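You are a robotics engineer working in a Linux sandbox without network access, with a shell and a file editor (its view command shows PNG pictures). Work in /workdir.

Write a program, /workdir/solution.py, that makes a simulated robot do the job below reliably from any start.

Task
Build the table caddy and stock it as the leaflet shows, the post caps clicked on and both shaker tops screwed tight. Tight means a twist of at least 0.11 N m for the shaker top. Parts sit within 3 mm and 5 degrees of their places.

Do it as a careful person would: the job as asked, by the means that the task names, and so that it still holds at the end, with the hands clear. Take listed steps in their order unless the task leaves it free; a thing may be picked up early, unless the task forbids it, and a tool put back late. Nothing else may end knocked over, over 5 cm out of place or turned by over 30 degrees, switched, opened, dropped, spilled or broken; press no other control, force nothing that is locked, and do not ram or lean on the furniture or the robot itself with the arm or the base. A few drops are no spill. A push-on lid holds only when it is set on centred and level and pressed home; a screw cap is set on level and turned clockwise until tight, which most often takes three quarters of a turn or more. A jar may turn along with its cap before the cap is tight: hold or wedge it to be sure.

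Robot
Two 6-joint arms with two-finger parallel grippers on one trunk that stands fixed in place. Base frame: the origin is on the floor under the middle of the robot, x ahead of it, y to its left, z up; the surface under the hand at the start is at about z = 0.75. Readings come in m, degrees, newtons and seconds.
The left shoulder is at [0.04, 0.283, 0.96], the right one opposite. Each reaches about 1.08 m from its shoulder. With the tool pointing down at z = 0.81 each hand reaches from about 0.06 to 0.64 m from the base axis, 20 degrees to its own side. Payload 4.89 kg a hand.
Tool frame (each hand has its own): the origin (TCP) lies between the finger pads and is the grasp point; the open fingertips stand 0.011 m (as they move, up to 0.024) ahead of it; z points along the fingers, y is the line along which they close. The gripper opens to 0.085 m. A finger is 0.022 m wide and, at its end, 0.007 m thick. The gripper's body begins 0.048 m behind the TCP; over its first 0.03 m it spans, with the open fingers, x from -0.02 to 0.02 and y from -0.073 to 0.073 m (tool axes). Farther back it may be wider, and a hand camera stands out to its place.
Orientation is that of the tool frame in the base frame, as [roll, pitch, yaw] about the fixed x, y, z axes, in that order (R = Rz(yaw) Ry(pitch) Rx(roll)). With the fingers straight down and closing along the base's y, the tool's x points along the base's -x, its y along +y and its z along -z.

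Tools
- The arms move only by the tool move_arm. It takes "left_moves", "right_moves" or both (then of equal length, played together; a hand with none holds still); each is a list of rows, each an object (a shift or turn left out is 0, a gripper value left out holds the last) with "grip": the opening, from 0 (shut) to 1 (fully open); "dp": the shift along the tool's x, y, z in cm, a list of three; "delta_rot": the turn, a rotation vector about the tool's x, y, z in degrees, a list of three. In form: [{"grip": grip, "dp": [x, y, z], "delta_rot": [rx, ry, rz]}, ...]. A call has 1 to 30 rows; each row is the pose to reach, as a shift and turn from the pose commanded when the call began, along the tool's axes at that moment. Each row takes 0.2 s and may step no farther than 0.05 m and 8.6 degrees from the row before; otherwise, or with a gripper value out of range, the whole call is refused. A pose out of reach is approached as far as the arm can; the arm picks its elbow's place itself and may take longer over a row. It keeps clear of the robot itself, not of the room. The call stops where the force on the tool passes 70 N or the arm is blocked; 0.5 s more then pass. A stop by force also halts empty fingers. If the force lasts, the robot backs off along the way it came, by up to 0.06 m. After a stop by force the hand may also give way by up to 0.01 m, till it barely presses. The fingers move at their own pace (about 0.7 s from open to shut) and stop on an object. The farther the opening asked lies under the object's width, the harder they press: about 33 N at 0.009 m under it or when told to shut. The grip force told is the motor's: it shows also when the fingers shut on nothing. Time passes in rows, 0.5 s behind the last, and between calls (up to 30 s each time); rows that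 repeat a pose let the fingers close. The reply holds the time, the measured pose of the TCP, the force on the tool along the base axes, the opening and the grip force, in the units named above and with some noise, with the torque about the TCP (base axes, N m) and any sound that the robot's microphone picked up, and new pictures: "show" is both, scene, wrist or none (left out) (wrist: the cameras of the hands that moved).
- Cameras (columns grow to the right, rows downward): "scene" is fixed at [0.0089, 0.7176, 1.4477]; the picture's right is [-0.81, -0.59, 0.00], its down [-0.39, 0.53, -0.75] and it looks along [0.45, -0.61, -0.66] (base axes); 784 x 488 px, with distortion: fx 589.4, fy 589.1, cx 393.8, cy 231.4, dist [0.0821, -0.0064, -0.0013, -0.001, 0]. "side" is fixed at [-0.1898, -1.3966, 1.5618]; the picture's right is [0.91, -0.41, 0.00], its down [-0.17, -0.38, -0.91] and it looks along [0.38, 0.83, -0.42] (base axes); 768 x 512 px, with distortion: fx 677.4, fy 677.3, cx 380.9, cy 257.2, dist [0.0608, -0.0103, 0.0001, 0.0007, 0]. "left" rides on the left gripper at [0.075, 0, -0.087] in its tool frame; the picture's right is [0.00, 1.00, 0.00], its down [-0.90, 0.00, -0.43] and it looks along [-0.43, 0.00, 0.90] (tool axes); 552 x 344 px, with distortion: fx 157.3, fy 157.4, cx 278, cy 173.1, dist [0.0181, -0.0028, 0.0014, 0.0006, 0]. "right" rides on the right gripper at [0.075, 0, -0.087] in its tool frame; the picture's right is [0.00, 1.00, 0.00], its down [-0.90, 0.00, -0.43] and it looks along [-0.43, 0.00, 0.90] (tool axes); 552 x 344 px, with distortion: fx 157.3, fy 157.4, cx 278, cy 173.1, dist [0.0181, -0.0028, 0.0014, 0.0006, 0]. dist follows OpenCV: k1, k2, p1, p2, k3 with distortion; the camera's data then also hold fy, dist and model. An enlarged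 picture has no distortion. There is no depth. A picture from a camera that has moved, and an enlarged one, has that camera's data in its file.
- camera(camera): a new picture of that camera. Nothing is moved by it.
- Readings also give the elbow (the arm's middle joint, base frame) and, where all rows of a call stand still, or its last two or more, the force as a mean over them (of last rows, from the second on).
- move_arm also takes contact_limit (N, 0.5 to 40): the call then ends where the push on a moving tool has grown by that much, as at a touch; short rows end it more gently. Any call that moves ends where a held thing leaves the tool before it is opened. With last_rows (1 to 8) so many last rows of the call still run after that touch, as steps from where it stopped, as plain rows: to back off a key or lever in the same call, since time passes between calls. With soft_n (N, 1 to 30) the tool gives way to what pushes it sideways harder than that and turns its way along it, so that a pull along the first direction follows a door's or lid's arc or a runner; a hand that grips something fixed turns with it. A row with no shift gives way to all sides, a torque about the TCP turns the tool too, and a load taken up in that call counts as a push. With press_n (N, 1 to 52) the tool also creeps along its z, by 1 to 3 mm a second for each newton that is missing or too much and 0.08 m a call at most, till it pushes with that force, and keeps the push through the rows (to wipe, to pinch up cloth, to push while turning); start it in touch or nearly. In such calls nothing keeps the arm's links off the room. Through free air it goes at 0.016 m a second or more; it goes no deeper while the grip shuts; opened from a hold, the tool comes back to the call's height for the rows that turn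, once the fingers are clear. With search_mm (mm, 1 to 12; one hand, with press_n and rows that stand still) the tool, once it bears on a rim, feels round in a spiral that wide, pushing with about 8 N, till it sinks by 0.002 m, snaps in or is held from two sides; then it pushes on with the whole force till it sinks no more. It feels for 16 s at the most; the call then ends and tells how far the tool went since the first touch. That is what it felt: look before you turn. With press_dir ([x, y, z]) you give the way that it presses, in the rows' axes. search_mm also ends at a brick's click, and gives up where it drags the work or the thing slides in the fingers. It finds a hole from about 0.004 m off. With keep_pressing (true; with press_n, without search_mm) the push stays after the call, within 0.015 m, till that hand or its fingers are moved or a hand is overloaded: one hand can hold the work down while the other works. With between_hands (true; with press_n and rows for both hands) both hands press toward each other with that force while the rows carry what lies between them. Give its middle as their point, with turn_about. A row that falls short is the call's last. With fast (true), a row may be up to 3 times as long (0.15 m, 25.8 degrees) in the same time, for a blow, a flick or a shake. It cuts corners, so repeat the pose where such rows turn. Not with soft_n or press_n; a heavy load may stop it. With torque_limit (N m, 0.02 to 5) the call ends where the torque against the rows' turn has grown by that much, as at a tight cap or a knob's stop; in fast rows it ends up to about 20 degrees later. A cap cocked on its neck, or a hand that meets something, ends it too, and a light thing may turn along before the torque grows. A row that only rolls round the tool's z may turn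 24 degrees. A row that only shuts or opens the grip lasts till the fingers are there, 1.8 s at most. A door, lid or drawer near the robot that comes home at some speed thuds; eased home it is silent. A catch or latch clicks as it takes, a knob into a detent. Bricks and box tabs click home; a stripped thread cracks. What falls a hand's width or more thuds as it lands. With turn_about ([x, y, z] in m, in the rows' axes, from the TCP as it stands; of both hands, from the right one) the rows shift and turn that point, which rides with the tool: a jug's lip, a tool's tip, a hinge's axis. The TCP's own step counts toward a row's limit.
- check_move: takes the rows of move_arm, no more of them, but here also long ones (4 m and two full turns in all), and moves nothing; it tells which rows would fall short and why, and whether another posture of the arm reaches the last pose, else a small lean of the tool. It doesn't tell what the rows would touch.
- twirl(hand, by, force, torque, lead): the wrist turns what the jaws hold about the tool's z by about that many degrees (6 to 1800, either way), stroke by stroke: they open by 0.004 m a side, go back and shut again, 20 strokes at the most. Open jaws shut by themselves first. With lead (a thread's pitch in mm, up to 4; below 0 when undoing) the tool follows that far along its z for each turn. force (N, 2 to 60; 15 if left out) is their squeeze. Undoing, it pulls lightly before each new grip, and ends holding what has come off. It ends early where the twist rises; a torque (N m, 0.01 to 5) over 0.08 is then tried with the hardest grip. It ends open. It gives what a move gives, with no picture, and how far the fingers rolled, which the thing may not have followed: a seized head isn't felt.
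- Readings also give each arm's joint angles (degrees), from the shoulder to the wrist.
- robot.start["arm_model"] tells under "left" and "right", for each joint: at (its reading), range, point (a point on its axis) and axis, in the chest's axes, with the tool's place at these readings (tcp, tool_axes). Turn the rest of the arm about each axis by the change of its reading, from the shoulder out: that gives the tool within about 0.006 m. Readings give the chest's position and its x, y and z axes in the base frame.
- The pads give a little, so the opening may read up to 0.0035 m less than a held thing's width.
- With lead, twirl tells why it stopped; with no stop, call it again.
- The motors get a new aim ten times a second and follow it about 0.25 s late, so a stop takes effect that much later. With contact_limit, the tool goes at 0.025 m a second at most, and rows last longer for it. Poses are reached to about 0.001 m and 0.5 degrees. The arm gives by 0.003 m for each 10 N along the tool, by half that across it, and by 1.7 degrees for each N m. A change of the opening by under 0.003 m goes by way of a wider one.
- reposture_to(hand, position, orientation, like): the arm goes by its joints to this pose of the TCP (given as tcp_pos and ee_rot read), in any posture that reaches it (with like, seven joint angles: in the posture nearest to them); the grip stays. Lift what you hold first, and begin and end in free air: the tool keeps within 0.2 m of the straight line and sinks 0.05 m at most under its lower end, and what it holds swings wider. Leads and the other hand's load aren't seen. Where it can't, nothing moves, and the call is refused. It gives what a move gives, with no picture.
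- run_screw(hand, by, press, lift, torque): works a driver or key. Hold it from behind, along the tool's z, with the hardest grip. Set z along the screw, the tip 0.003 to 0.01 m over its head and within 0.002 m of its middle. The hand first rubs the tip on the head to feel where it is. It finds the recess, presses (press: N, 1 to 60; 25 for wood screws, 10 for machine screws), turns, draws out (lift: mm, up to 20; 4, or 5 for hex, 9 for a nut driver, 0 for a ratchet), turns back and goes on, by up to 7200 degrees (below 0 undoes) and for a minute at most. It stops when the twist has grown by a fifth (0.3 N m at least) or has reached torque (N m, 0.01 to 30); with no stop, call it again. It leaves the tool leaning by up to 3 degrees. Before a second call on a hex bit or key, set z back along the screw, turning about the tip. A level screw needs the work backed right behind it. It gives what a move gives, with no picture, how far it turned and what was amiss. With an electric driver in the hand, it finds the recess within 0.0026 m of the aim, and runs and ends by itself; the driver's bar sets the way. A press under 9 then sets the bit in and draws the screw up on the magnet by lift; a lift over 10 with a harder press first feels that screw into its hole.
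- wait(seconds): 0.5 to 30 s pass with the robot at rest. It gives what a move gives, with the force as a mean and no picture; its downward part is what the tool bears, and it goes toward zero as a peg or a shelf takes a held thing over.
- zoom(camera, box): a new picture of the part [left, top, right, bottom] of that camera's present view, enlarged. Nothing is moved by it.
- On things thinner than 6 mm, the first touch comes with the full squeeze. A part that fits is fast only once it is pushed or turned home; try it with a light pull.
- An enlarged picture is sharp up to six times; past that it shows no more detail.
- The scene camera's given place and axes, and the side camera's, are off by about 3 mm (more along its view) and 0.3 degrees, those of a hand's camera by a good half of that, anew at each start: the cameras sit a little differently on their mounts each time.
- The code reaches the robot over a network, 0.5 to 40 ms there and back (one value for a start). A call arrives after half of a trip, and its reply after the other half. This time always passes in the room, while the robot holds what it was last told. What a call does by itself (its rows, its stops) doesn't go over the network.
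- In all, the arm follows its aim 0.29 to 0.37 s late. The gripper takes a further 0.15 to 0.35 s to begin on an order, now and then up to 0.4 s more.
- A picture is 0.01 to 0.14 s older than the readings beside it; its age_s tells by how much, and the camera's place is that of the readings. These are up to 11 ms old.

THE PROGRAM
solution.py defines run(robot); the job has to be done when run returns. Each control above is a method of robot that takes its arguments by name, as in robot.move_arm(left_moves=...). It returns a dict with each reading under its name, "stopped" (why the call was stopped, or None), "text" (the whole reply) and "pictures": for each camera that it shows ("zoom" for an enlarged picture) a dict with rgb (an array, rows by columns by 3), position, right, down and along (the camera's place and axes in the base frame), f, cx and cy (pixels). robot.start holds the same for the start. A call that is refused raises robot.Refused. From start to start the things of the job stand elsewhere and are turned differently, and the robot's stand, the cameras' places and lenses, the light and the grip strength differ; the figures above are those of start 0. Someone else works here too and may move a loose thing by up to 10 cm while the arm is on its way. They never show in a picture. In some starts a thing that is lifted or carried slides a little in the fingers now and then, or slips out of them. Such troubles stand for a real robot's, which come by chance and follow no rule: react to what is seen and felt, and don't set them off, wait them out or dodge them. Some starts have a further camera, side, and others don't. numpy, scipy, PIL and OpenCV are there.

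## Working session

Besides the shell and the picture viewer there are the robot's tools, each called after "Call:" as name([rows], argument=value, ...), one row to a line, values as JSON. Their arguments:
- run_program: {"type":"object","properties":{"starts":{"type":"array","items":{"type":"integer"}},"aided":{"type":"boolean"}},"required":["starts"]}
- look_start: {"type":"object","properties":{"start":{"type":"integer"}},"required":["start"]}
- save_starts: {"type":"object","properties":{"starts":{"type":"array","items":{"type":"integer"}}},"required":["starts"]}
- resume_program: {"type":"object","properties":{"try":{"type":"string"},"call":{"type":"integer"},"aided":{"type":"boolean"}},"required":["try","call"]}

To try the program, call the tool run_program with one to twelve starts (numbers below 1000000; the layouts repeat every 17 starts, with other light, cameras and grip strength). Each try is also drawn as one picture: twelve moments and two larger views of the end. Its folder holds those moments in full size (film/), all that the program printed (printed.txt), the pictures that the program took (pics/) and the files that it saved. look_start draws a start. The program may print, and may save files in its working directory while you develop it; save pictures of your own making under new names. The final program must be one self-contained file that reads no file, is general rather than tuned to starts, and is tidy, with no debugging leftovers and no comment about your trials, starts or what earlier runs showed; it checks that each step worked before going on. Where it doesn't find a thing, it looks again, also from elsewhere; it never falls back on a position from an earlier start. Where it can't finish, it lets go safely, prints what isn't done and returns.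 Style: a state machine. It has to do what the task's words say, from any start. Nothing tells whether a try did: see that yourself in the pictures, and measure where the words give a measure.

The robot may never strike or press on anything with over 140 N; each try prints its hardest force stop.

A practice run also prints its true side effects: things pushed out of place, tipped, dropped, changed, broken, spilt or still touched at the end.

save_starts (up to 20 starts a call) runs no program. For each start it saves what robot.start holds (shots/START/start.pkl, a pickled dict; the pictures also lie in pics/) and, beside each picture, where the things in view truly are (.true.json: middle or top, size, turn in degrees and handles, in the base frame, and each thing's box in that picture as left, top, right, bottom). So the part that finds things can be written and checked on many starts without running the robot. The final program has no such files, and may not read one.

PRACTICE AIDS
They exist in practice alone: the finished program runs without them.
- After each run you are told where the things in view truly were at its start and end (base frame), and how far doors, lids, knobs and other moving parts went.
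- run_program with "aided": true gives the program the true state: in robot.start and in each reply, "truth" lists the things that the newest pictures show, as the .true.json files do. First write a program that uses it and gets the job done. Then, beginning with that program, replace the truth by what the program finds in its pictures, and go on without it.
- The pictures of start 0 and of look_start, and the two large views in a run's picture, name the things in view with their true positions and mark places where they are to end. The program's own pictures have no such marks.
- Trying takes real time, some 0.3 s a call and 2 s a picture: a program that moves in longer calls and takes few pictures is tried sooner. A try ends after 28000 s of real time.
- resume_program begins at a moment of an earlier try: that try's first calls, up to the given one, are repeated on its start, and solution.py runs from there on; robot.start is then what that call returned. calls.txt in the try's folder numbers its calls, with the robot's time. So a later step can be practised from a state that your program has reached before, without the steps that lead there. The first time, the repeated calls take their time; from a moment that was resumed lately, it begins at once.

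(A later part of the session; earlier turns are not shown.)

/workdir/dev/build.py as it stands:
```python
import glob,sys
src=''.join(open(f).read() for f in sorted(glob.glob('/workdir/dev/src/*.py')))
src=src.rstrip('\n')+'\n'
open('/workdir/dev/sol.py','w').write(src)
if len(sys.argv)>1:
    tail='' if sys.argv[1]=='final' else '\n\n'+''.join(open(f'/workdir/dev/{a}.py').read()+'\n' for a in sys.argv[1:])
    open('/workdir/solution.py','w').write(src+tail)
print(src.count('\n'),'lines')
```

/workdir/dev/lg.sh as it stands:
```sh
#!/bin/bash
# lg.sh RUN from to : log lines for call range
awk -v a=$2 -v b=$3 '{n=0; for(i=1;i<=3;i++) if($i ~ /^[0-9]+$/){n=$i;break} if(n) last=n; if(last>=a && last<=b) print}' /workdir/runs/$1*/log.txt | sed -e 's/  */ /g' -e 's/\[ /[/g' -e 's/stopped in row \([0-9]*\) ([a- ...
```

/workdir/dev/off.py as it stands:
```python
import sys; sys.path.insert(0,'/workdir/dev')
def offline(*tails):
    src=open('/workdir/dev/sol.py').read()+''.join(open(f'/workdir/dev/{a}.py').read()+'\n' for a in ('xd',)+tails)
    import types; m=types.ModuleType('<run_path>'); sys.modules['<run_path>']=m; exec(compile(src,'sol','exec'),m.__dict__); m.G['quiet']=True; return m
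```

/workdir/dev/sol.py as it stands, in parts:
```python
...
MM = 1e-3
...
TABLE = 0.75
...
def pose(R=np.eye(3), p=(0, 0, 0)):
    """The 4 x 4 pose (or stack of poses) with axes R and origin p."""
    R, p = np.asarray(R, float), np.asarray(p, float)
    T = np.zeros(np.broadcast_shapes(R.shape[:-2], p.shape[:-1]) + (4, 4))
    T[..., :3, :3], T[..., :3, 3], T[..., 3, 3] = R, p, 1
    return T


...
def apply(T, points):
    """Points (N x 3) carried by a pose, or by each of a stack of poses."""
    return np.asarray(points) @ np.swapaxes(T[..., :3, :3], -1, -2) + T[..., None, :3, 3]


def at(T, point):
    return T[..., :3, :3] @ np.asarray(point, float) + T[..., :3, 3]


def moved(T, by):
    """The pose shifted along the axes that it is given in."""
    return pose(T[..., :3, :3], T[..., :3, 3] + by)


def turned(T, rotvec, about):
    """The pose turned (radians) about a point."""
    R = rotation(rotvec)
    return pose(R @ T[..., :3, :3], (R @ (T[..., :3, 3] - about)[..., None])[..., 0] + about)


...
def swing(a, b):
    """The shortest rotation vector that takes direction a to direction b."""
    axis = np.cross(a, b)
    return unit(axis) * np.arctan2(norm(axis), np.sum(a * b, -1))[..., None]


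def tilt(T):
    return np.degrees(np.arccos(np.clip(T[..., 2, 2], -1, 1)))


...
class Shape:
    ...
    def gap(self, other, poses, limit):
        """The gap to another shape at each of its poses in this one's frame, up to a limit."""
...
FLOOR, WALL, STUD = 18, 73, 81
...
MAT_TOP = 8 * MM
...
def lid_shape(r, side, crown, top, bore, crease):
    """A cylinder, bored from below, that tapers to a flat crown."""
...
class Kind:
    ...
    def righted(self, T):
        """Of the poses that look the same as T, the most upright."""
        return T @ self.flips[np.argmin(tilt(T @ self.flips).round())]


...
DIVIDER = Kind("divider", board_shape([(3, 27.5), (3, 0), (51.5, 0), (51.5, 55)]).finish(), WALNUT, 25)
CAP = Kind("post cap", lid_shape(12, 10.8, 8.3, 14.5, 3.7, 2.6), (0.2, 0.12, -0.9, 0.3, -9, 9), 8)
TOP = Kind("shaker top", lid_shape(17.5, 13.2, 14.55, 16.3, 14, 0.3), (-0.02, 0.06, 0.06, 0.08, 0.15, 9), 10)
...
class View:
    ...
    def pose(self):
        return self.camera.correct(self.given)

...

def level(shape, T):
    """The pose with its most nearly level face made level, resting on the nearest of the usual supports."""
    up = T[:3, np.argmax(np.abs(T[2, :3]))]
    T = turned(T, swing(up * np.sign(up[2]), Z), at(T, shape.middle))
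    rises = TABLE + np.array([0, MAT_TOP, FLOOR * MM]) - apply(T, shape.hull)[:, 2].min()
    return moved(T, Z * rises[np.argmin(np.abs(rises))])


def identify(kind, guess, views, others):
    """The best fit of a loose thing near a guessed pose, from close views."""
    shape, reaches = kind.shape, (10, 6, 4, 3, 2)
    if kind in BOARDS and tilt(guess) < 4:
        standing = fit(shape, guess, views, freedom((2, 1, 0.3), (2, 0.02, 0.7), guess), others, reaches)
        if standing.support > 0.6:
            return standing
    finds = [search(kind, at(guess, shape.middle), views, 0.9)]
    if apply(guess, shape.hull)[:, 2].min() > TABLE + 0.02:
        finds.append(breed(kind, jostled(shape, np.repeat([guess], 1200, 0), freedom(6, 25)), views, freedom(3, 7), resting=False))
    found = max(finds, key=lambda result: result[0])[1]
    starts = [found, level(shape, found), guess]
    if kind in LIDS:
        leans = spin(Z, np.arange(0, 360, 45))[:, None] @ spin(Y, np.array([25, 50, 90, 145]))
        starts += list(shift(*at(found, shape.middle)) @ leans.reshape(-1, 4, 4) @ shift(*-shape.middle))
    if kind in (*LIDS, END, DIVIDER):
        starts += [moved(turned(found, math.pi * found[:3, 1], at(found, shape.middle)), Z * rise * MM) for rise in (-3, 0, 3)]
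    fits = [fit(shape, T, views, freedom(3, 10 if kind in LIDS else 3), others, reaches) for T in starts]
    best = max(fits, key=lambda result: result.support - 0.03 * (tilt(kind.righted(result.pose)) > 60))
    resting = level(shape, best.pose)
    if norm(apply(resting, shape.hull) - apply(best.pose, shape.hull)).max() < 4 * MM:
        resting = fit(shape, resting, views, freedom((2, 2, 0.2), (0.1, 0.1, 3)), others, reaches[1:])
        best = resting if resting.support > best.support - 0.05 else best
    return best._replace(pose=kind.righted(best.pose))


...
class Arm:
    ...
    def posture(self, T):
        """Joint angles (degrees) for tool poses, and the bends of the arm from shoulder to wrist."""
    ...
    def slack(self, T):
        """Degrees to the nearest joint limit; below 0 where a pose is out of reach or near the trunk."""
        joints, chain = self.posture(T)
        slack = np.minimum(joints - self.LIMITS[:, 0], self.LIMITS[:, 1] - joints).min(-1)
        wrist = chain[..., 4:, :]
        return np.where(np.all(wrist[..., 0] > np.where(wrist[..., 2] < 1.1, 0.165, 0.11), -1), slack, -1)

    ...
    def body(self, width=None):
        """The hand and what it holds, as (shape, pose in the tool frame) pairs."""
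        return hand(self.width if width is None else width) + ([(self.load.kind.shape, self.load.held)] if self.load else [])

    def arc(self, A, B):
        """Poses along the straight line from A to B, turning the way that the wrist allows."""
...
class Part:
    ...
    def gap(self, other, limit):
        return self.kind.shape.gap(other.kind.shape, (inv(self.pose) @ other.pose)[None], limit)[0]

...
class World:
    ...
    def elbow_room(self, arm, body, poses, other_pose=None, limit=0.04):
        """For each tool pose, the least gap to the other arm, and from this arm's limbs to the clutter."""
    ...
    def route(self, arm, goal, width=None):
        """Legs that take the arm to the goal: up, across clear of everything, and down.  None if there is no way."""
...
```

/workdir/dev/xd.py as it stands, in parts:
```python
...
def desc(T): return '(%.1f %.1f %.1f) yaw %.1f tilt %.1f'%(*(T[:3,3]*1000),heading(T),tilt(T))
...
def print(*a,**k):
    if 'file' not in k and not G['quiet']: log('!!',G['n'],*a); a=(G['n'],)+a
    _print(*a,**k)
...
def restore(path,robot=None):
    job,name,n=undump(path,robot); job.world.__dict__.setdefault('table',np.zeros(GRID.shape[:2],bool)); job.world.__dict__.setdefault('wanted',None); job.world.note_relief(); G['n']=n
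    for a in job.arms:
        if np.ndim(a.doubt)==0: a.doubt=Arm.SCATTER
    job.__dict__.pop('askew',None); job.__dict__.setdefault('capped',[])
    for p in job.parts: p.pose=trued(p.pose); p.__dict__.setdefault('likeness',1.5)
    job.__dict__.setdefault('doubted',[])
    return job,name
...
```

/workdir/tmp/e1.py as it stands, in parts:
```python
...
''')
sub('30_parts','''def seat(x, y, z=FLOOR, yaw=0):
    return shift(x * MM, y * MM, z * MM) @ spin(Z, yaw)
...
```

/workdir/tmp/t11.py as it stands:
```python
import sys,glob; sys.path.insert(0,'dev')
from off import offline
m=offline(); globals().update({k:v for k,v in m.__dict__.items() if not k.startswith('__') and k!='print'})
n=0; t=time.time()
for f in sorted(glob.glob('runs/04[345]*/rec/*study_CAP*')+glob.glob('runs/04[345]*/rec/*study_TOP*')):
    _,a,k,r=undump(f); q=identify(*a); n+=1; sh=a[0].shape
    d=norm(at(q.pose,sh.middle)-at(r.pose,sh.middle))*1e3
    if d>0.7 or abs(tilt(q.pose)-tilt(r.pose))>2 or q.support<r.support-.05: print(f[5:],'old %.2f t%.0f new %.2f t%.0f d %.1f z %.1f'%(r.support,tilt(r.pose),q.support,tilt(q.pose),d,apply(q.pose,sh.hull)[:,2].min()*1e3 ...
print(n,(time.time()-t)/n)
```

```bash
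cd /workdir && python3 - <<'EOF'
import sys; sys.path.insert(0,'dev'); from ed import *
sub('30_parts','lid_shape(12, 10.8, 8.3, 14.5, 3.7, 2.6)','lid_shape(12, 10.8, 8.3, 14.5, 4.8, 2.6)')
sub('45_find','''def level(shape, T):
    """The pose with its most nearly level face made level, resting on the nearest of the usual supports."""
    up = T[:3, np.argmax(np.abs(T[2, :3]))]
    T = turned(T, swing(up * np.sign(up[2]), Z), at(T, shape.middle))
    rises = TABLE + np.array([0, MAT_TOP, FLOOR * MM]) - apply(T, shape.hull)[:, 2].min()
    return moved(T, Z * rises[np.argmin(np.abs(rises))])
''','''def hovering(shape, T):
    """How high a thing's lowest point is above the nearest of the usual supports."""
    return min(apply(T, shape.hull)[:, 2].min() - TABLE - np.array([0, MAT_TOP, FLOOR * MM]), key=abs)


def level(shape, T):
    """The pose with its most nearly level face made level, resting on the nearest of the usual supports."""
    up = T[:3, np.argmax(np.abs(T[2, :3]))]
    T = turned(T, swing(up * np.sign(up[2]), Z), at(T, shape.middle))
    return moved(T, -hovering(shape, T) * Z)


def merit(kind, result):
    """The support of a fit, less what speaks against its pose.  A lid on its head looks much like one that hovers."""
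    off = abs(hovering(kind.shape, result.pose)) / MM
    return result.support - 0.03 * (tilt(kind.righted(result.pose)) > 60) - 0.06 * np.clip(off - 1, 0, 3) * (off < 8)
''')
sub('45_find','''    best = max(fits, key=lambda result: result.support - 0.03 * (tilt(kind.righted(result.pose)) > 60))
''','''    best = max(fits, key=lambda result: merit(kind, result))
''')
EOF
python3 dev/build.py; sed -i "s#runs/04\[345\]#runs/04[34578]#g" tmp/t11.py; timeout 560 python3 tmp/t11.py
```

```text
2322 lines
044_start53/rec/0133_study_CAP_24.pkl old 0.38 t19 new 0.77 t31 d 1.8 z -1.3
044_start53/rec/0254_study_CAP_30.pkl old 0.44 t9 new 0.76 t31 d 4.1 z -1.2
044_start53/rec/0609_study_CAP_80.pkl old 0.59 t28 new 0.83 t32 d 1.0 z -1.5
044_start57/rec/0085_study_TOP_13.pkl old 0.48 t101 new 0.41 t84 d 11.7 z 0.6
044_start57/rec/0847_study_TOP_112.pkl old 0.44 t102 new 0.40 t81 d 13.4 z 7.6
044_start57/rec/0857_study_TOP_114.pkl old 0.42 t65 new 0.52 t112 d 9.5 z -1.1
044_start57/rec/0867_study_TOP_116.pkl old 0.51 t84 new 0.41 t73 d 5.9 z 5.7
044_start57/rec/0877_study_TOP_118.pkl old 0.47 t83 new 0.35 t97 d 4.4 z 0.9
044_start57/rec/0887_study_TOP_120.pkl old 0.58 t78 new 0.56 t102 d 7.2 z -0.2
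044_start57/rec/0897_study_TOP_122.pkl old 0.63 t78 new 0.62 t78 d 0.9 z 6.8
045_start70/rec/0133_study_CAP_24.pkl old 0.33 t19 new 0.75 t31 d 1.6 z -0.6
045_start73/rec/0135_study_CAP_24.pkl old 0.43 t13 new 0.71 t36 d 1.4 z -1.5
045_start73/rec/0527_study_CAP_73.pkl old 0.47 t6 new 0.73 t32 d 73.0 z 71.9
045_start80/rec/0092_study_TOP_14.pkl old 0.46 t169 new 0.76 t18 d 4.8 z -0.1
045_start80/rec/0120_study_CAP_21.pkl old 0.33 t17 new 0.77 t34 d 1.5 z -1.0
045_start83/rec/0121_study_CAP_21.pkl old 0.45 t9 new 0.80 t30 d 3.9 z -0.5
048_start101/rec/0120_study_CAP_21.pkl old 0.90 t0 new 0.85 t180 d 3.9 z 0.7
048_start101/rec/0498_study_CAP_78.pkl old 0.79 t1 new 0.77 t180 d 3.7 z 8.3
048_start101/rec/0528_study_CAP_82.pkl old 0.73 t1 new 0.71 t180 d 4.0 z 8.3
048_start101/rec/0558_study_CAP_86.pkl old 0.76 t1 new 0.73 t180 d 4.0 z 8.5
048_start101/rec/0588_study_CAP_90.pkl old 0.83 t0 new 0.81 t180 d 3.7 z 8.2
048_start87/rec/0691_study_TOP_111.pkl old 0.33 t84 new 0.13 t37 d 14.9 z -12.4
048_start97/rec/0448_study_CAP_67.pkl old 0.85 t2 new 0.73 t180 d 4.4 z 0.3
048_start97/rec/0513_study_CAP_75.pkl old 0.78 t89 new 0.66 t28 d 8.3 z 6.7
048_start97/rec/0574_study_CAP_84.pkl old 0.87 t1 new 0.88 t179 d 3.6 z 0.8
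048_start97/rec/0604_study_CAP_88.pkl old 0.70 t1 new 0.67 t180 d 3.9 z 0.2
048_start97/rec/0636_study_CAP_92.pkl old 0.83 t1 new 0.77 t180 d 3.7 z 0.3
048_start97/rec/0666_study_CAP_96.pkl old 0.72 t1 new 0.70 t180 d 3.9 z 0.3
186 0.8824448764965098
```

```bash
cd /workdir && dev/lg.sh 048_start91 630 668 200; ls runs/048_start91/ck | tail -32 | head -12
```

```text
 630 986.8 r 2 contact=3 False [438.2 210.6 848.1] err [-0.1 -0. 3.2] [-0.2 -0.2 -0.2] F=[0.4 0.2 0.1] M=[0. -0.02 -0.01] w=40.7 STOP2 touch
 631 988.1 r 1 w46 True [438.2 210.7 848.1] err [0. 0.1 0. ] [0. 0. 0.4] F=[-0.6 -0.4 0.6] M=[-0.03 0.05 0. ] w=46.0 
 632 991.4 r 13 True [438.1 211.3 986.1] err [-0.1 0.7 0. ] [0. -0. 0.4] F=[-0.7 0.5 0.8] M=[-0.02 0.02 -0.02] w=46.0 
== 632 choose 991s real 972 cpu 113 chilli pot
== 632 take 991s real 972 cpu 113 toothpick pot
 > seize toothpick pot right cost 4.1 open 55 tool (575.0 -230.1 838.2) yaw 179.9 tilt 179.8 grasp (0.0 0.0 79.6) yaw 180.0 tilt 180.0
 633 996.5 r 19 w55 True [576.3 -230.5 907.4] err [1.1 -0.3 -0.8] [0. 0.2 0.2] F=[-0.1 0.6 0.7] M=[-0.03 0.02 -0.01] w=55.2 
 > 634 still_there PICKS sup 0.69 n 115 d=(0.3 -0.3 0.1) r=(-0.0 -0.0 0.1) (574.6 -230.3 758.8) yaw -90.0 tilt 0.1 
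 635 1000.8 r 18 contact=4 True [575.4 -229.9 838.9] err [0.4 0.2 0.7] [0. 0.2 0.2] F=[0.1 -0.2 0.4] M=[0.02 0. 0.03] w=55.2 
 636 1002.7 r 1 w0 True [575.4 -229.9 839. ] err [0.2 0.1 0.6] [0.1 0. 0.1] F=[0.6 -0.2 -1.4] M=[0.04 -0.02 -0.01] w=41.0 
 637 1004.2 r 4 True [574.8 -230. 861.6] err [-0.4 -0. -0.8] [0.1 0. 0.1] F=[0.2 -0.2 -0.8] M=[0.01 -0.05 0.02] w=41.0 
== 637 carry 1004s real 980 cpu 113 toothpick pot
 638 1008.6 r 17 True [565.5 99.4 1005.7] err [-1.1 -1.1 1. ] [0.1 -0. 0. ] F=[0.3 0.3 -1.5] M=[0.04 0. -0.02] w=41.0 
== 638 fit 1009s real 984 cpu 114 toothpick pot
 > 639 still_there BASE sup 0.63 n 604 d=(0.4 0.1 0.5) r=(0.1 0.1 0.1) (486.2 135.9 750.8) yaw -40.8 tilt 0.1 
 > 640 refit_load PICKS sup 0.62 n 104 d=(0.0 -0.4 -0.2) r=(-0.3 0.7 -0.3) (565.7 99.0 925.1) yaw 48.9 tilt 0.7 
!! 640 Trouble: the toothpick pot has shifted in the fingers.
== 640 recover 1009s real 986 cpu 114 toothpick pot
 641 1009.9 l 1 w51 True [369.4 25.7 892.8] err [-0.3 0. -0.2] [0. 0. -0.] F=[0.3 0.5 0.2] M=[0.04 0.01 0.03] w=51.0 
 642 1011.1 l 2 True [369.4 25.7 892.8] err [-0.3 0. -0.2] [0. 0. -0.] F=[-0.7 -1.2 0.1] M=[0.02 -0.05 -0.03] w=51.0 
 643 1011.9 r 1 w0 True [565.5 99.5 1005.7] err [-0.8 -0.8 0.7] [0.1 -0. 0.1] F=[0.4 -0.6 0.1] M=[-0.01 -0.01 -0.01] w=41.0 
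 644 1013.0 r 2 True [565.5 99.5 1005.7] err [-0.8 -0.8 0.7] [0.1 -0. 0.1] F=[-0.9 -0.2 -1.5] M=[-0.01 0.02 -0.02] w=41.0 
== 644 carry 1013s real 989 cpu 114 toothpick pot
 645 1017.6 r 18 True [566.1 101.3 1005.2] err [0.2 0.5 0.3] [0.1 -0.3 0.1] F=[0. -0.7 -1.1] M=[0.03 0. -0.01] w=41.0 
== 645 fit 1018s real 992 cpu 114 toothpick pot
 646 1020.2 l 9 True [271.6 1.4 1159.4] err [-0.9 0.1 -1.5] [-0.1 -0. 0.1] F=[-0.3 0.9 0.3] M=[-0.01 0.03 0. ] w=51.0 
 > 648 match_caddy BASE sup 0.62 n 1440 d=(0.2 0.1 0.0) r=(0.0 -0.0 0.1) (486.0 136.0 750.3) yaw -40.8 tilt 0.0 
 > 650 refit_load PICKS sup 0.63 n 195 d=(0.2 -1.0 1.7) r=(-0.2 -0.4 0.3) (566.5 100.0 926.3) yaw -40.4 tilt 0.5 
 651 1022.1 r 2 True [565.8 100.2 1005.2] err [-0.6 0. 0.3] [0.1 -0.2 -0.2] F=[0.6 -0.7 -0.9] M=[0.04 0.01 -0.03] w=41.0 
 652 1023.0 r 1 True [565.8 100.3 1005.2] err [-0.6 0.1 0.3] [0.1 -0.2 -0.2] F=[-0.2 0.2 -1.4] M=[-0.02 -0.02 0.01] w=41.0 
 654 1031.3 r 35 contact=4 True [566.3 100.2 867.6] err [-0.1 0. 0. ] [0.1 -0.2 -0.2] F=[0.2 0.2 -0.9] M=[0.01 0. 0. ] w=41.0 
 655 1032.8 r 4 contact=4 True [566. 100.3 853.7] err [-0.4 0.1 -0.2] [0.1 -0.2 -0.2] F=[-0.3 -0.3 -1.4] M=[-0.02 -0.01 0. ] w=41.0 
 656 1033.7 r 1 True [566.3 100.2 852.5] err [-0.1 0. -0.3] [0.1 -0.2 -0.2] F=[0.8 1. -1.3] M=[0.01 -0.01 -0.01] w=41.0 
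 657 1034.5 r 1 True [566.3 100.2 852. ] err [-0.1 0. 0.3] [0.1 -0.2 -0.2] F=[0.4 1.1 -1.3] M=[0.02 0.03 0.01] w=41.0 
 658 1035.8 r 3 True [566.2 100.2 850.6] err [-0.2 0. 0. ] [-0.2 0.3 -0.2] F=[-1.2 0.1 -1.3] M=[0.01 0.01 0.01] w=41.0 
 659 1036.9 r 2 contact=3 False [565.9 100.3 849.2] err [-0.5 0.1 4.1] [-0.1 0.3 0.3] F=[0.4 -0.4 -0.3] M=[0.04 0.02 -0.01] w=41.0 STOP2 touch
 660 1038.2 r 1 w46 True [565.9 100.3 849.2] err [0. 0. 0.] [0. 0. 0.] F=[0.8 0. 0.5] M=[0. -0.01 0. ] w=46.0 
 661 1041.5 r 13 True [565.4 99.8 987.2] err [-0.5 -0.5 0. ] [0. 0. 0.] F=[0.1 0.3 -0.4] M=[-0.04 0. 0.02] w=46.0 
== 661 choose 1042s real 1012 cpu 115 toothpick pot
== 661 take 1042s real 1012 cpu 115 pepper pot
 662 1045.0 r 12 True [504.1 73.1 975.7] err [-0.1 -1. 0.1] [0.1 -0.1 -0.1] F=[-0.2 -0.4 0. ] M=[-0.02 0.03 0. ] w=46.0 
 > 663 study PEPPER sup 0.69 n 166 d=(-0.0 -0.5 -1.1) r=(-0.1 -0.2 89.5) (380.0 8.0 750.0) yaw 29.5 tilt 0.1 col 0.77
 > seize pepper pot right cost 3.8 open 55 tool (379.9 8.0 829.5) yaw 119.5 tilt 179.9 grasp (0.0 0.0 79.6) yaw 180.0 tilt 180.0
!! 663 Trouble: the left arm cannot get out of the way.
== 663 recover 1045s real 1019 cpu 120 pepper pot
 664 1050.7 l 1 w57 True [271.7 1.5 1159.3] err [-0.4 0.1 -1. ] [-0.1 0. 0.1] F=[1.1 -0.5 0.3] M=[0. -0.01 -0.01] w=57.4 
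 665 1051.8 l 2 True [271.7 1.5 1159.3] err [-0.4 0.1 -1. ] [-0.1 0. 0.1] F=[-1.7 0.2 0.2] M=[0.05 -0.03 -0.01] w=57.4 
 666 1053.1 r 1 w52 True [504.1 73.1 975.8] err [-0. -0.6 0.2] [0.1 -0. -0.1] F=[0.5 0.2 -0.3] M=[-0.02 0.03 0.02] w=52.2 
 667 1054.4 r 3 True [504.2 73.1 994.1] err [0.1 -0.6 0.5] [0.1 -0. -0.1] F=[0.5 -0.3 -0.4] M=[0.01 -0.03 0. ] w=52.2 
== 667 take 1054s real 1023 cpu 120 pepper pot
 668 1057.5 r 10 True [498.6 70.4 974.1] err [1.3 -0.5 -0.5] [0.1 -0.1 -0.1] F=[0.2 -0.1 -0.5] M=[0. -0.02 0. ] w=52.2 
0600_fit_929.1.pkl
0613_choose_950.1.pkl
0613_take_950.1.pkl
0618_carry_964.1.pkl
0619_fit_970.8.pkl
0632_choose_991.4.pkl
0632_take_991.4.pkl
0637_carry_1004.2.pkl
0638_fit_1008.6.pkl
0640_recover_1008.6.pkl
0644_carry_1013.0.pkl
0645_fit_1017.6.pkl
```

```bash
cd /workdir && grep -v "^    " runs/048_start94/log.txt | sed -n '/== 5[01][0-9] take/,/== 6[0-9][0-9] take/p' | cut -c1-170 | head -70; grep -B4 "shifted in" runs/048_start{87,93}/log.txt | cut -c18-190
```

```text
== 511 take 774s real 818 cpu 91 chilli pot
 > seize chilli pot right cost 4.5 open 55 tool (478.6 -208.0 837.4) yaw -166.4 tilt 179.6 grasp (0.0 0.0 79.6) yaw 180.0 tilt 180.0
 > 513 still_there CHILLI sup 0.53 n 132 d=(0.3 0.2 0.1) r=(-0.0 -0.3 -0.4) (477.9 -208.4 758.0) yaw -166.8 tilt 0.7 
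== 516 carry 785s real 825 cpu 91 chilli pot
== 517 fit 790s real 829 cpu 91 chilli pot
 > 518 still_there BASE sup 0.62 n 610 d=(-0.1 -0.2 0.3) r=(0.1 0.3 0.0) (444.0 125.5 750.1) yaw -88.4 tilt 0.3 
 > 519 refit_load CHILLI sup 0.46 n 118 d=(-0.2 -0.2 -0.7) r=(0.1 0.8 0.1) (467.6 210.5 923.5) yaw 1.9 tilt 0.6 
!! 519 Trouble: the chilli pot has shifted in the fingers.
== 519 recover 790s real 830 cpu 92 chilli pot
== 523 carry 794s real 833 cpu 92 chilli pot
== 525 fit 802s real 839 cpu 92 chilli pot
 > 528 match_caddy BASE sup 0.57 n 1644 d=(0.8 0.2 0.0) r=(0.0 0.0 0.0) (444.4 124.6 749.9) yaw -88.4 tilt 0.0 
 > 530 refit_load CHILLI sup 0.46 n 196 d=(0.3 0.8 1.2) r=(0.3 -1.6 0.3) (467.7 209.6 924.6) yaw -178.1 tilt 1.5 
!! 530 Trouble: the chilli pot has shifted in the fingers.
== 530 recover 804s real 844 cpu 93 chilli pot
== 534 regrasp 809s real 847 cpu 93 chilli pot
== 538 choose 820s real 855 cpu 94 chilli pot
== 538 take 820s real 855 cpu 94 pepper pot
 > seize pepper pot right cost 4.0 open 55 tool (449.9 -334.3 829.2) yaw -144.9 tilt 179.9 grasp (0.0 0.0 79.6) yaw 180.0 tilt 180.0
 > 540 still_there SALT sup 0.53 n 154 d=(-0.3 0.0 0.1) r=(0.1 -0.0 0.7) (450.1 -334.4 749.7) yaw 125.8 tilt 0.1 
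== 543 carry 831s real 862 cpu 95 pepper pot
== 544 fit 836s real 866 cpu 95 pepper pot
 > 545 still_there BASE sup 0.55 n 545 d=(-0.7 -0.1 -0.0) r=(0.1 0.1 -0.0) (444.3 125.4 749.9) yaw -88.4 tilt 0.1 
 > 546 refit_load PEPPER sup 0.67 n 138 d=(-0.4 -0.0 0.8) r=(0.1 -0.0 0.2) (420.1 39.3 924.9) yaw 91.9 tilt 0.3 
== 557 choose 856s real 881 cpu 95 pepper pot
== 557 take 856s real 881 cpu 95 toothpick pot
 > seize toothpick pot right cost 4.1 open 55 tool (369.0 -72.3 837.8) yaw -66.0 tilt 179.9 grasp (0.0 0.0 79.6) yaw 180.0 tilt 180.0
 > 559 still_there PICKS sup 0.55 n 112 d=(-0.2 0.4 -0.0) r=(0.1 -0.1 0.3) (369.3 -71.8 758.2) yaw -65.7 tilt 0.2 
== 562 carry 866s real 888 cpu 96 toothpick pot
== 563 fit 871s real 892 cpu 96 toothpick pot
 > 564 still_there BASE sup 0.60 n 486 d=(-1.0 0.1 0.2) r=(0.0 0.1 0.0) (444.4 125.6 750.1) yaw -88.3 tilt 0.1 
 > 565 refit_load PICKS sup 0.53 n 99 d=(-0.9 0.1 1.5) r=(0.1 0.5 -0.2) (473.1 40.5 924.5) yaw -178.7 tilt 0.3 
== 576 choose 891s real 907 cpu 96 toothpick pot
== 576 take 891s real 907 cpu 96 chilli pot
 > 580 study CHILLI sup 0.54 n 299 d=(0.2 -0.1 -0.4) r=(0.2 -0.0 0.1) (347.8 -195.4 758.1) yaw 90.0 tilt 0.3 col 0.82
 > seize chilli pot right cost 4.3 open 55 tool (348.1 -195.7 837.7) yaw -90.0 tilt 179.7 grasp (0.0 0.0 79.6) yaw 180.0 tilt 180.0
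 > 582 still_there CHILLI sup 0.55 n 134 d=(-0.3 -0.2 -0.0) r=(-0.2 -0.0 -0.1) (348.1 -195.7 758.0) yaw 89.9 tilt 0.3 
== 585 carry 905s real 916 cpu 97 chilli pot
== 586 fit 910s real 920 cpu 98 chilli pot
 > 589 match_caddy BASE sup 0.57 n 1572 d=(-0.1 0.1 0.0) r=(-0.0 -0.0 -0.0) (444.5 124.8 749.9) yaw -88.4 tilt 0.0 
 > 591 refit_load CHILLI sup 0.52 n 201 d=(-0.4 -0.2 0.0) r=(-0.2 -0.7 0.2) (467.7 210.3 924.5) yaw -178.2 tilt 0.7 
!! 591 Trouble: the chilli pot has shifted in the fingers.
== 591 recover 912s real 924 cpu 98 chilli pot
== 595 carry 917s real 927 cpu 99 chilli pot
== 597 fit 924s real 933 cpu 99 chilli pot
 > 600 match_caddy BASE sup 0.58 n 1482 d=(0.0 0.0 0.0) r=(-0.0 -0.0 -0.0) (444.5 124.8 749.9) yaw -88.4 tilt 0.0 
 > 602 refit_load CHILLI sup 0.48 n 205 d=(0.4 -0.1 0.3) r=(-0.0 0.9 -0.5) (467.9 209.3 924.5) yaw 1.1 tilt 1.0 
== 613 choose 947s real 951 cpu 100 chilli pot
== 613 inspect 947s real 951 cpu 100 
 > 628 match_caddy BASE sup 0.60 n 2817 d=(-0.3 -0.3 0.0) r=(0.0 0.0 0.0) (444.3 125.1 750.0) yaw -88.4 tilt 0.0 
 > 628 examine CHILLI sup 0.59 n 356 d=(0.5 0.7 0.3) r=(-0.1 0.1 0.4) (468.2 209.6 768.2) yaw -88.0 tilt 0.1 
 > 628 examine SALT sup 0.79 n 360 d=(-1.0 -0.1 0.4) r=(-0.0 0.0 0.1) (416.2 209.8 768.3) yaw -88.3 tilt 0.0 
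 > 628 examine PICKS sup 0.61 n 175 d=(0.6 -0.2 0.3) r=(-0.1 -0.0 0.4) (472.0 40.8 768.3) yaw -88.0 tilt 0.1 
 > 628 examine PEPPER sup 0.67 n 250 d=(1.0 0.1 0.3) r=(0.0 -0.1 -0.5) (421.2 39.0 768.3) yaw -88.9 tilt 0.1 
== 628 choose 956s real 963 cpu 103 
== 628 take 956s real 963 cpu 103 shaker top
log.txt-    588 904.6 r 15   True [ 614.2   91.9 1008.3] err [ 2.  -1.6  4.2] [-0.  -0.1 -0. ] F=[ 0.3  0.3 -1.1] M=[ 0.01  0.03 -0.01] w=41.0 
log.txt-== 588 fit 905s real 937 cpu 98 toothpick pot
log.txt- > 589 still_there BASE sup 0.61 n 622 d=(0.1 0.3 0.3) r=(0.0 -0.1 -0.0) (593.1 179.5 750.2) yaw -94.1 tilt 0.1 
log.txt- > 590 refit_load PICKS sup 0.68 n 104 d=(-0.2 0.0 -4.7) r=(-0.2 0.9 0.1) (614.3 91.9 923.5) yaw -4.0 tilt 0.9 
log.txt:!! 590 Trouble: the toothpick pot has shifted in the fingers.

log.txt-    580 877.1 r 20   True [ 540.4  269.4 1003.8] err [-0.7  0.6  0.5] [-0.1 -0.1  0.4] F=[-0.4 -0.2 -0.5] M=[-0.03  0.03  0.  ] w=41.1 
log.txt-== 580 fit 877s real 922 cpu 119 chilli pot
log.txt- > 581 still_there BASE sup 0.63 n 587 d=(-0.4 -0.3 0.2) r=(-0.1 0.2 0.0) (514.7 185.0 750.3) yaw -90.3 tilt 0.2 
log.txt- > 582 refit_load CHILLI sup 0.48 n 115 d=(-0.5 -0.2 0.2) r=(-0.1 1.2 0.2) (540.0 269.1 924.8) yaw 0.3 tilt 1.1 
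log.txt:!! 582 Trouble: the chilli pot has shifted in the fingers.

log.txt-== 709 fit 1118s real 1145 cpu 129 shaker top
log.txt- > 710 still_there BASE sup 0.60 n 659 d=(-0.4 0.4 0.3) r=(-0.1 0.1 0.0) (515.4 185.0 750.5) yaw -90.3 tilt 0.1 
log.txt- > 711 refit_load TOP sup 0.75 n 117 d=(-0.6 0.1 0.0) r=(-0.1 0.4 0.0) (490.6 98.7 919.5) yaw 119.3 tilt 0.8 
log.txt- > 712 examine PEPPER sup 0.77 n 127 d=(1.0 0.5 1.2) r=(0.0 0.0 0.1) (489.5 99.3 769.3) yaw -90.2 tilt 0.0 
log.txt:!! 712 Trouble: the shaker top has shifted in the fingers.

log.txt-    731 1151.9 l 6   True [ 487.8  381.3 1032.1] err [-0.4  0.3  0.6] [-0.1  0.   0.2] F=[0.3 1.1 0.6] M=[-0.04  0.01  0.01] w=45.6 
log.txt- > 733 match_caddy BASE sup 0.49 n 1536 d=(-0.1 0.2 0.0) r=(0.0 -0.0 -0.1) (515.2 184.7 750.2) yaw -90.4 tilt 0.0 
log.txt- > 735 refit_load TOP sup 0.57 n 181 d=(0.1 0.0 -0.1) r=(-0.2 0.1 -0.0) (489.5 98.7 870.5) yaw 67.4 tilt 0.2 
log.txt- > 737 examine PEPPER sup 0.56 n 200 d=(1.1 0.2 0.4) r=(0.1 -0.1 -0.0) (489.2 99.4 768.6) yaw -90.5 tilt 0.1 
log.txt:!! 737 Trouble: the shaker top has shifted in the fingers.
```

```bash
cd /workdir && cat > tmp/t14.py <<'EOF'
import sys,glob; sys.path.insert(0,'dev')
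from off import offline
m=offline(); globals().update({k:v for k,v in m.__dict__.items() if not k.startswith('__') and k!='print'})
job,name=restore(glob.glob('runs/048_start91/ck/0667_take*')[0])
W=job.world
for a in job.arms:
    print(a.name,desc(a.aim),a.posture(a.aim)[0],a.slack(a.aim),W.elbow_room(a,a.body(),a.aim[None]),W.gap(a.body(),a.aim[None]))
    print(a.posture(a.aim)[1])
    for nm,g in (('park',a.parking),('rest',a.rest)):
        r=W.route(a,g); print(nm,r is not None)
        p=a.arc(a.aim,g); print(' slack',a.slack(p).min(),'elbow',W.elbow_room(a,a.body(),p).min())
EOF
python3 tmp/t14.py; cat dev/fake.py
```

```text
left (272.1 1.4 1160.3) yaw 105.0 tilt 180.0 [ 46.55  -5.69  92.87  87.23  90.01 -28.41] 32.30831359338619 [0.01] [0.03]
[[-0.04  0.33  0.96]
 [-0.07  0.36  1.38]
 [ 0.03  0.45  1.38]
 [ 0.3   0.17  1.4 ]
 [ 0.2   0.07  1.4 ]
 [ 0.27  0.    1.4 ]]
park False
 slack 4.684038079828788 elbow 0.011186204850673676
rest False
 slack 18.636512116417546 elbow 0.00727391242980957
right (504.1 73.6 993.7) yaw 150.0 tilt 179.9 [ 36.37  24.21  82.35 106.61  89.97  66.42] 61.97475531570896 [0.01] [0.03]
[[-0.02 -0.31  0.96]
 [ 0.12 -0.21  1.35]
 [ 0.2  -0.32  1.35]
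 [ 0.5  -0.09  1.24]
 [ 0.42  0.01  1.24]
 [ 0.5   0.07  1.24]]
park True
 slack 12.911037484122144 elbow 0.008678346872329712
rest True
 slack 19.25949527759274 elbow 0.008029863238334656
import os,sys,pickle,time,types,traceback; sys.path.insert(0,'/workdir/dev')
import numpy as np
from off import offline
m=offline(); globals().update({k:v for k,v in m.__dict__.items() if not k.startswith('__') and k!='print'})
VERB=len(sys.argv)>2
m.log=(lambda *a:print(*a) if a[0]!='   ' and a[0]!=' >' else None) if VERB else (lambda *a:None)
import dv
class Fake:
    def __init__(s):
        s.start=pickle.load(open('/workdir/shots/0/start.pkl','rb')); s.r={k:v for k,v in s.start.items() if k not in('pictures',)}; s.job=None; s.zooms=0; s.on={}
    def move_arm(s,left_moves=None,right_moves=None,**o):
        n='left' if left_moves else 'right'; rows=left_moves or right_moves; a=getattr(s.job,n); T0=a.tcp; prev=T0
        assert len(rows)<=30
        for r in rows:
            T=T0@pose(rotation(np.radians(r['delta_rot'])),np.array(r['dp'])/100)
            assert norm((T-prev)[:3,3])<=.05 and (angle_between(T,prev)<8.6 or (angle_between(T,prev)<24 and T[:3,2]@prev[:3,2]>.9999)),(rel(prev,T)); prev=T
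            if a.slack(T)<-.5: print('   SLACK',n,a.slack(T),desc(T))
            if 'grip' in r: s.r[n+'_gripper_width']=r['grip']*.085 or s.on.get(n,0)
        s.r[n+'_tcp_pos']=T[:3,3]; s.r[n+'_ee_rot']=Rotation.from_matrix(T[:3,:3]).as_euler('xyz',degrees=True)
        s.r['clock']+=.5+.2*len(rows); return {**s.r,'stopped':None,'text':'heard: snap' if o.get('contact_limit',0)>20 else ''}
def zoom(self,arm,box): self.link.robot.zooms+=1; return types.SimpleNamespace(eye=at(arm.tcp,CAMERA[:3,3]))
m.Body.zoom=zoom
m.fit=lambda sh,T,*a,**k:Fit(T,.8,99,0); m.best_fit=lambda sh,T,*a,**k:Fit(T[0],.8,99,0); m.identify=m.fit; m.colouring=lambda *a:1; m.breed=lambda k,P,*a,**kw:(1,P[0])
_s=m.Hands.seize
def seize(self,plan,part):
    self.link.robot.on[plan.arm.name]=plan.grasp.width; S.append('%s:%s%.0f'%(part.kind.name.split()[-2:][0][:4],plan.arm.name[0],plan.cost)); _s(self,plan,part)
m.Hands.seize=seize
m.Fitter.set_on_neck=lambda self,arm,tool:arm.follow(moved(tool,5*MM*Z))
_st=m.Fitter.stroke
def stroke(self,arm,d,*a):
    S.append('arc%.0f'%d); _st(self,arm,d,*a); return True
m.Fitter.stroke=stroke
_pd=m.Hands.put_down
def put_down(self,arm,tool):
    p=arm.load; _pd(self,arm,tool); p.pose=level(p.kind.shape,moved(p.pose,-.001*Z))
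m.Hands.put_down=put_down
_g=m.Body.go_to_see
def gts(self,*a):
    r=_g(self,*a)
    if r is None: S.append('NOVIEW-'+sys._getframe(1).f_code.co_name)
    return r
m.Body.go_to_see=gts
for L in eval(sys.argv[1]):
    S=[]; t0=time.time(); R=Fake(); job=R.job=m.Job(R); P,H=pickle.load(open(f'/workdir/tmp/world{L}.pkl','rb')); H=np.nan_to_num(H)
    truth=pickle.load(open([d for s,d in dv.DATA.items() if s%17==L][0]+'/truth.pkl','rb'))
    parts=[Part(getattr(m,n),T) for n,T in P]; job.base.pose=min(parts[0].pose,parts[0].pose@spin(Z,180),key=lambda T:angle_between(T,spin(Z,-90))); job.base.sure=True
    for nn,T,ok in dv.truth_poses(truth):
        if nn in('salt','pepper','picks','chilli'):
            k=getattr(m,nn.upper()); p=[p for p in parts if p.kind is k]
            if not p: parts.append(Part(k,T)); p=parts[-1:]
            if norm(p[0].middle-at(T,k.shape.middle))>.01: p[0].pose=T
    for p in parts[1:]:
        if p.kind is TOP and tilt(p.pose)>90: p.pose=turned(p.pose,np.pi*p.pose[:3,0],p.middle)
        if p.kind in KIT and tilt(p.pose)<8 or p.kind is CARTON: p.pose=level(p.kind.shape,p.pose)
    for p in parts[1:]:
        if p.kind is CAP and L in(5,14) and tilt(p.pose)>60: p.pose=shift(*p.middle[:2],.75)
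        if p.kind is CAP and L==16 and norm(p.middle[:2]-(.455,-.003))<.01: p.pose=shift(.455,-.0045,.7645)@spin(X,180)
    if 'SKIP' in os.environ:
        for st in STEPS[:int(os.environ['SKIP'])]:
            for k,se in st:
                p=[p for p in parts if p.kind is k and p.seat is None][0]; p.seat=se; p.pose=job.base.pose@se; p.sure=True
                job.passed=int(os.environ['SKIP'])
    job.parts+=parts[1:]; job.world.note_relief(H)
    if 'SKIP' in os.environ:
        for p in parts: p.sure=True
        job.world.note_relief()
    job.survey=lambda:job.choose if 'SKIP' in os.environ else job.count
    def seek(kind,near=None): raise SystemError('seek '+kind.name)
    job.seek=seek
    import signal
    def hang(*a): raise SystemError('hang')
    signal.signal(signal.SIGALRM,hang); signal.alarm(240)
    try: job.run()
    except Exception: traceback.print_exc(limit=-8)
    print(L,' '.join(S),'| %.0fs sim, %d zooms, %.0f cpu'%(R.r['clock'],R.zooms,time.time()-t0),flush=True)
```

```bash
cd /workdir && dev/lg.sh 048_start87 650 712 190
```

```text
 > 651 match_caddy BASE sup 0.58 n 2823 d=(0.1 0.0 0.1) r=(-0.0 -0.0 0.1) (592.9 179.3 750.1) yaw -94.0 tilt 0.0 
 > 651 examine CHILLI sup 0.54 n 199 d=(-0.4 -0.1 0.5) r=(-0.1 0.1 0.9) (624.2 262.1 768.7) yaw -93.2 tilt 0.1 
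 > 651 examine SALT sup 0.74 n 269 d=(-0.4 -0.7 0.7) r=(-0.0 0.1 -0.0) (572.5 265.8 768.8) yaw -94.1 tilt 0.1 
 > 651 examine PICKS sup 0.52 n 339 d=(-0.7 0.3 0.8) r=(-0.1 -0.0 0.7) (612.8 94.0 769.0) yaw -93.3 tilt 0.1 
 > 651 examine PEPPER sup 0.64 n 339 d=(0.2 -0.7 0.6) r=(-0.0 -0.1 0.9) (560.7 96.8 768.7) yaw -93.1 tilt 0.1 
== 651 choose 979s real 1003 cpu 108 
== 651 take 979s real 1003 cpu 108 shaker top
 > seize shaker top left cost 2.8 open 49 tool (440.7 219.5 779.6) yaw 114.2 tilt 180.0 grasp (0.0 0.0 29.6) yaw 180.0 tilt 180.0
 652 985.2 l 9 w49 True [441.3 220.1 848.2] err [0.6 0.6 -1.4] [-0.2 0. -0.1] F=[0. -0.3 0.1] M=[-0.02 0.02 0.02] w=49.1 
 > 653 still_there TOP sup 0.74 n 127 d=(0.0 0.1 0.0) r=(-0.0 -0.0 -0.0) (440.6 219.4 750.1) yaw 129.2 tilt 0.0 
 654 989.6 l 18 contact=4 True [442. 217.8 779.3] err [1.3 -1.7 -0.3] [-0.2 0. -0.1] F=[0. 0.3 1. ] M=[0.02 -0.01 -0.03] w=49.1 
 655 990.5 l 1 True [441.9 218. 779.5] err [1.2 -1.5 -0.1] [-0.2 0. -0.1] F=[0.7 -0.6 0.3] M=[0.02 -0.04 0. ] w=49.1 
 656 991.3 l 1 True [440.4 219.6 778.3] err [-0.3 0.1 -1.3] [-0.2 0. -0.1] F=[0.2 -0.1 0.3] M=[0.01 -0.04 0.03] w=49.1 
 657 992.2 l 1 True [440.6 219.8 779.4] err [-0.1 0.3 -0.2] [-0.2 0. -0.1] F=[-0.2 -0.3 0.5] M=[0.01 -0.01 0.02] w=49.1 
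 658 994.1 l 1 w0 True [441.2 220.1 779.4] err [0.5 0.5 -0.1] [0.1 0.2 0.2] F=[0.3 -1. -0.6] M=[0.02 0. -0.02] w=34.6 
 659 995.4 l 3 True [441.7 219.7 798.4] err [1. 0.1 0.9] [0.1 0.2 0.2] F=[0.5 -0.1 -1. ] M=[-0.01 0.01 0.01] w=34.6 
== 659 carry 995s real 1016 cpu 108 shaker top
 660 999.8 l 17 True [572. 264.6 950.6] err [-0.1 -1.1 2.2] [0.1 -0.2 0.1] F=[-0.1 -0.4 0. ] M=[-0.01 -0.02 0.01] w=34.6 
== 660 fit 1000s real 1020 cpu 109 shaker top
 > 661 still_there BASE sup 0.63 n 598 d=(0.1 0.1 -0.1) r=(0.2 -0.2 -0.1) (593.0 179.1 750.0) yaw -94.1 tilt 0.2 
 > 662 refit_load TOP sup 0.73 n 120 d=(-0.2 -0.2 -0.3) r=(0.1 0.0 -0.0) (572.3 264.4 921.0) yaw -4.0 tilt 0.2 
 > 663 examine SALT sup 0.85 n 125 d=(-0.5 -1.0 0.6) r=(-0.0 -0.0 -0.1) (572.2 265.9 768.8) yaw -94.1 tilt 0.0 
 664 1001.4 l 2 True [572. 266.1 949.6] err [-0.1 -0.1 0.3] [0.1 -0.2 0.1] F=[0.9 -0.1 0.2] M=[-0.03 -0.01 0.02] w=34.6 
 665 1005.5 l 17 contact=4 True [572.4 267.3 881.7] err [0.3 1.1 -0.2] [0.1 -0.2 0.1] F=[-1.4 0.1 0.4] M=[-0.01 0.02 -0.02] w=34.0 
 666 1006.4 l 1 True [572.2 267.3 881.6] err [0.1 1.1 0.8] [0.1 -0.2 0.1] F=[0. -0.3 0.1] M=[0. -0.04 -0.04] w=34.0 
 667 1007.3 l 1 True [571.8 265.8 879.4] err [-0.3 -0.4 -0.3] [0.1 -0.2 0.1] F=[0.3 -0.4 0.8] M=[0.01 0.01 -0.02] w=34.0 
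 668 1008.5 l 3 True [572.7 266.2 878.4] err [0.6 0. -0.2] [-0.1 0.2 0.1] F=[0.5 0.1 -0.2] M=[-0.02 -0.03 0.01] w=34.0 
 669 1010.1 l 7 contact=3 False [571.1 265.7 873.2] err [-1. -0.5 8.6] [-0.1 0.2 0.1] F=[-0.2 0.5 0. ] M=[-0.02 0.04 -0.03] w=34.0 STOP5 touch
!! 669 Trouble: the shaker top does not rest on its pot.
== 669 recover 1010s real 1029 cpu 109 shaker top
 670 1011.0 l 1 w0 True [571. 265.7 873.3] err [-0.1 0. 0.1] [0. 0. 0.] F=[0.4 0. 0.5] M=[0.04 0. 0.02] w=34.0 
 671 1014.0 l 11 True [571.6 266.7 981.9] err [0.5 1. 0.7] [0. 0. -0.] F=[-0.7 0.6 -0.4] M=[0. 0.01 -0.01] w=34.0 
 672 1015.0 r 1 w52 True [381.4 -550.7 1100.8] err [1.1 -0.5 0.5] [0.1 0.2 0. ] F=[0.1 -0.3 0.6] M=[-0.01 -0.02 0.01] w=52.3 
 673 1016.1 r 2 True [381.4 -550.7 1100.8] err [1.1 -0.5 0.5] [0.1 0.2 0. ] F=[-0.3 -0.1 1.1] M=[-0.01 0.02 0.02] w=52.3 
== 673 regrasp 1016s real 1034 cpu 109 shaker top
 674 1019.8 l 13 True [453. -6.9 810.3] err [0.9 0.8 -1.2] [-0. -0.1 -0.1] F=[0. -0.1 0.1] M=[-0.02 -0.02 0. ] w=34.0 
 675 1022.0 l 7 contact=3 False [451.6 -5.9 787.3] err [-0.5 1.8 2.3] [-0.1 -0.1 -0.1] F=[-0.1 -1.1 1.3] M=[-0.05 -0.03 0.03] w=34.0 STOP7 touch
 676 1023.5 l 1 w39 True [451.7 -5.9 787.4] err [0.1 0. 0.1] [0.1 0. 0. ] F=[-0.9 0.9 0.1] M=[0.02 0.01 -0.04] w=39.1 
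 677 1025.4 l 6 True [452.5 -7.4 835.3] err [1. -1.6 0. ] [0.1 0. 0. ] F=[0.7 0.5 -0.1] M=[-0.02 0.01 0.01] w=39.1 
== 677 choose 1025s real 1041 cpu 110 shaker top
== 677 take 1025s real 1041 cpu 110 shaker top
 > seize shaker top right cost 3.0 open 49 tool (411.6 -201.9 787.1) yaw -85.5 tilt 180.0 grasp (0.0 0.0 29.6) yaw 180.0 tilt 180.0
 678 1029.1 r 14 w49 True [410.7 -203.4 856.3] err [-0.9 -1.5 -0.8] [-0.1 0.3 -0.2] F=[0.1 0.5 0.5] M=[0.01 0.02 0. ] w=49.3 
 > 679 still_there TOP sup 0.82 n 127 d=(0.0 0.2 0.0) r=(-0.0 0.0 0.0) (411.4 -201.9 757.6) yaw 94.6 tilt 0.1 
 680 1033.5 r 18 contact=4 True [412.9 -200.7 787.9] err [1.3 1.2 0.8] [-0.1 0.3 -0.3] F=[0.1 -0.2 -0.7] M=[0. 0. 0.02] w=49.3 
 681 1034.3 r 1 True [412.6 -202. 787.9] err [1. -0.1 0.8] [0.2 0. 0.2] F=[-0.4 0.2 0.6] M=[0.02 0.02 0.03] w=49.3 
 682 1035.2 r 1 True [412.6 -202. 786.9] err [1. -0.1 -0.2] [0.1 0. 0.1] F=[-0.1 -0.3 -0.6] M=[-0.01 0. -0.01] w=49.3 
 683 1036.9 r 1 w0 True [412.4 -202. 787. ] err [0.3 -0.1 -0. ] [0.1 0. 0.1] F=[0. -0.3 0.3] M=[0.03 -0.02 0.01] w=0.2 
!! 683 Trouble: the fingers did not close on the shaker top.
== 683 recover 1037s real 1048 cpu 110 shaker top
 684 1038.2 l 1 w45 True [452.6 -7.3 835.4] err [0.6 -0.7 0.1] [0. 0. 0.] F=[0.2 0.2 -0.9] M=[0. -0.07 -0.05] w=45.1 
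 685 1039.3 l 2 True [452.6 -7.3 835.4] err [0.6 -0.7 0.1] [0. 0. 0.] F=[-0.4 0.1 -0.1] M=[-0.03 0. 0.03] w=45.1 
 686 1040.9 r 1 w6 True [412.4 -202. 787. ] err [0.3 -0.1 -0. ] [0.1 0. 0.1] F=[-0.2 0.3 1.6] M=[-0.02 0.03 0.02] w=5.9 
 687 1042.9 r 6 True [411.8 -201.9 836.2] err [-0.3 0. 1.2] [0.1 0. 0.1] F=[-0.4 -1.1 -0.7] M=[-0.01 0. 0.03] w=5.9 
== 687 take 1043s real 1051 cpu 110 shaker top
 688 1044.7 r 5 True [411.5 -181.7 942.9] err [-2.3 2.2 1.8] [-0.2 0.2 -0.1] F=[-0.3 -0.9 1. ] M=[-0.05 -0.01 0.02] w=5.9 
 690 1047.4 r 5 True [510.1 -132. 919.1] err [1.7 0.4 -1.4] [-0.1 -0. -0. ] F=[0.7 -0.7 0. ] M=[0. -0.02 0.01] w=5.9 
 > 691 study TOP sup 0.33 n 244 d=(-24.4 10.2 4.0) r=(2.2 83.9 -9.2) (403.3 -227.0 761.5) yaw 53.4 tilt 83.8 col 0.09
 692 1052.1 l 14 True [377.6 548.5 1099.3] err [-2.4 -1.5 -0.7] [-0. -0.2 -0.3] F=[-0.9 -0.3 0.2] M=[-0.01 -0.01 -0.01] w=45.1 
 694 1058.9 r 27 True [404. -493.6 1152.8] err [0.3 0.3 -0.2] [-0.1 0.1 -0.1] F=[0.3 -0.1 0.3] M=[0.03 0. 0.01] w=5.9 
 696 1060.5 r 4 True [403.9 -413.9 1152.2] err [0.2 -0. -0.8] [-0.1 0.2 -0.1] F=[0. 0.2 0.8] M=[0.02 0.01 -0.01] w=5.9 
 698 1062.1 r 4 True [404.1 -336. 1155.8] err [0.4 -2.1 2.8] [-0.1 0.1 -0.1] F=[0.2 0.6 -1.1] M=[0.02 -0.06 0. ] w=5.9 
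 700 1063.7 r 4 True [402.8 -258.1 1155.3] err [-0.9 -4.2 2.3] [-0.1 0.2 -0.1] F=[0.8 0.1 0.5] M=[-0.02 -0.03 -0.02] w=5.9 
 702 1065.3 r 4 True [405. -173.9 1154.6] err [1.3 -0. 1.6] [-0.1 0.1 -0.1] F=[-0.4 -0.2 -0.2] M=[-0.01 0.02 0.04] w=5.9 
 704 1066.9 r 4 True [405.4 -93.6 1153. ] err [1.7 0.3 0. ] [-0.1 0.2 -0.1] F=[0.2 0. 0.9] M=[0.01 0.02 -0.03] w=5.9 
 > detect shaker top 1.11(484 -197 t177) 0.56(636 -404 t65) 0.53(631 -486 t65) 0.47(344 -494 t84) 0.45(772 -332 t83) 0.44(343 -553 t84)
 706 1074.9 r 6 True [376.7 -141. 983. ] err [-0.1 -2.1 0.6] [0.2 -0.1 0.1] F=[0.1 0. 0.1] M=[-0.02 0. 0.01] w=5.9 
 708 1076.9 r 6 True [481.1 -222.8 939.5] err [0.6 2.4 -0.6] [0.1 0. 0. ] F=[-0.1 -0.4 0.2] M=[0.01 -0.02 0.02] w=5.9 
 > 709 study TOP sup 0.76 n 263 d=(-1.2 0.2 13.5) r=(-75.7 159.7 -0.7) (484.5 -196.8 758.3) yaw -56.8 tilt 0.1 col 0.75
 > seize shaker top right cost 2.6 open 49 tool (484.5 -196.8 787.9) yaw 48.2 tilt 179.9 grasp (0.0 0.0 29.6) yaw 180.0 tilt 180.0
 710 1079.6 r 4 w49 True [484.4 -194.4 858.9] err [-0.1 2.5 1. ] [-0.1 -0.3 -0.1] F=[0.6 -0.5 0.2] M=[0.01 -0.02 0. ] w=49.1 
 > 711 still_there TOP sup 0.70 n 130 d=(0.3 0.1 -0.1) r=(0.0 0.0 0.5) (484.8 -197.0 758.3) yaw -56.2 tilt 0.1 
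 712 1083.9 r 18 contact=4 True [484. -197.4 788.4] err [-0.5 -0.6 0.5] [-0.1 -0.3 -0.1] F=[-0.2 0.5 -0.7] M=[-0.02 0.01 -0.02] w=49.1 
```

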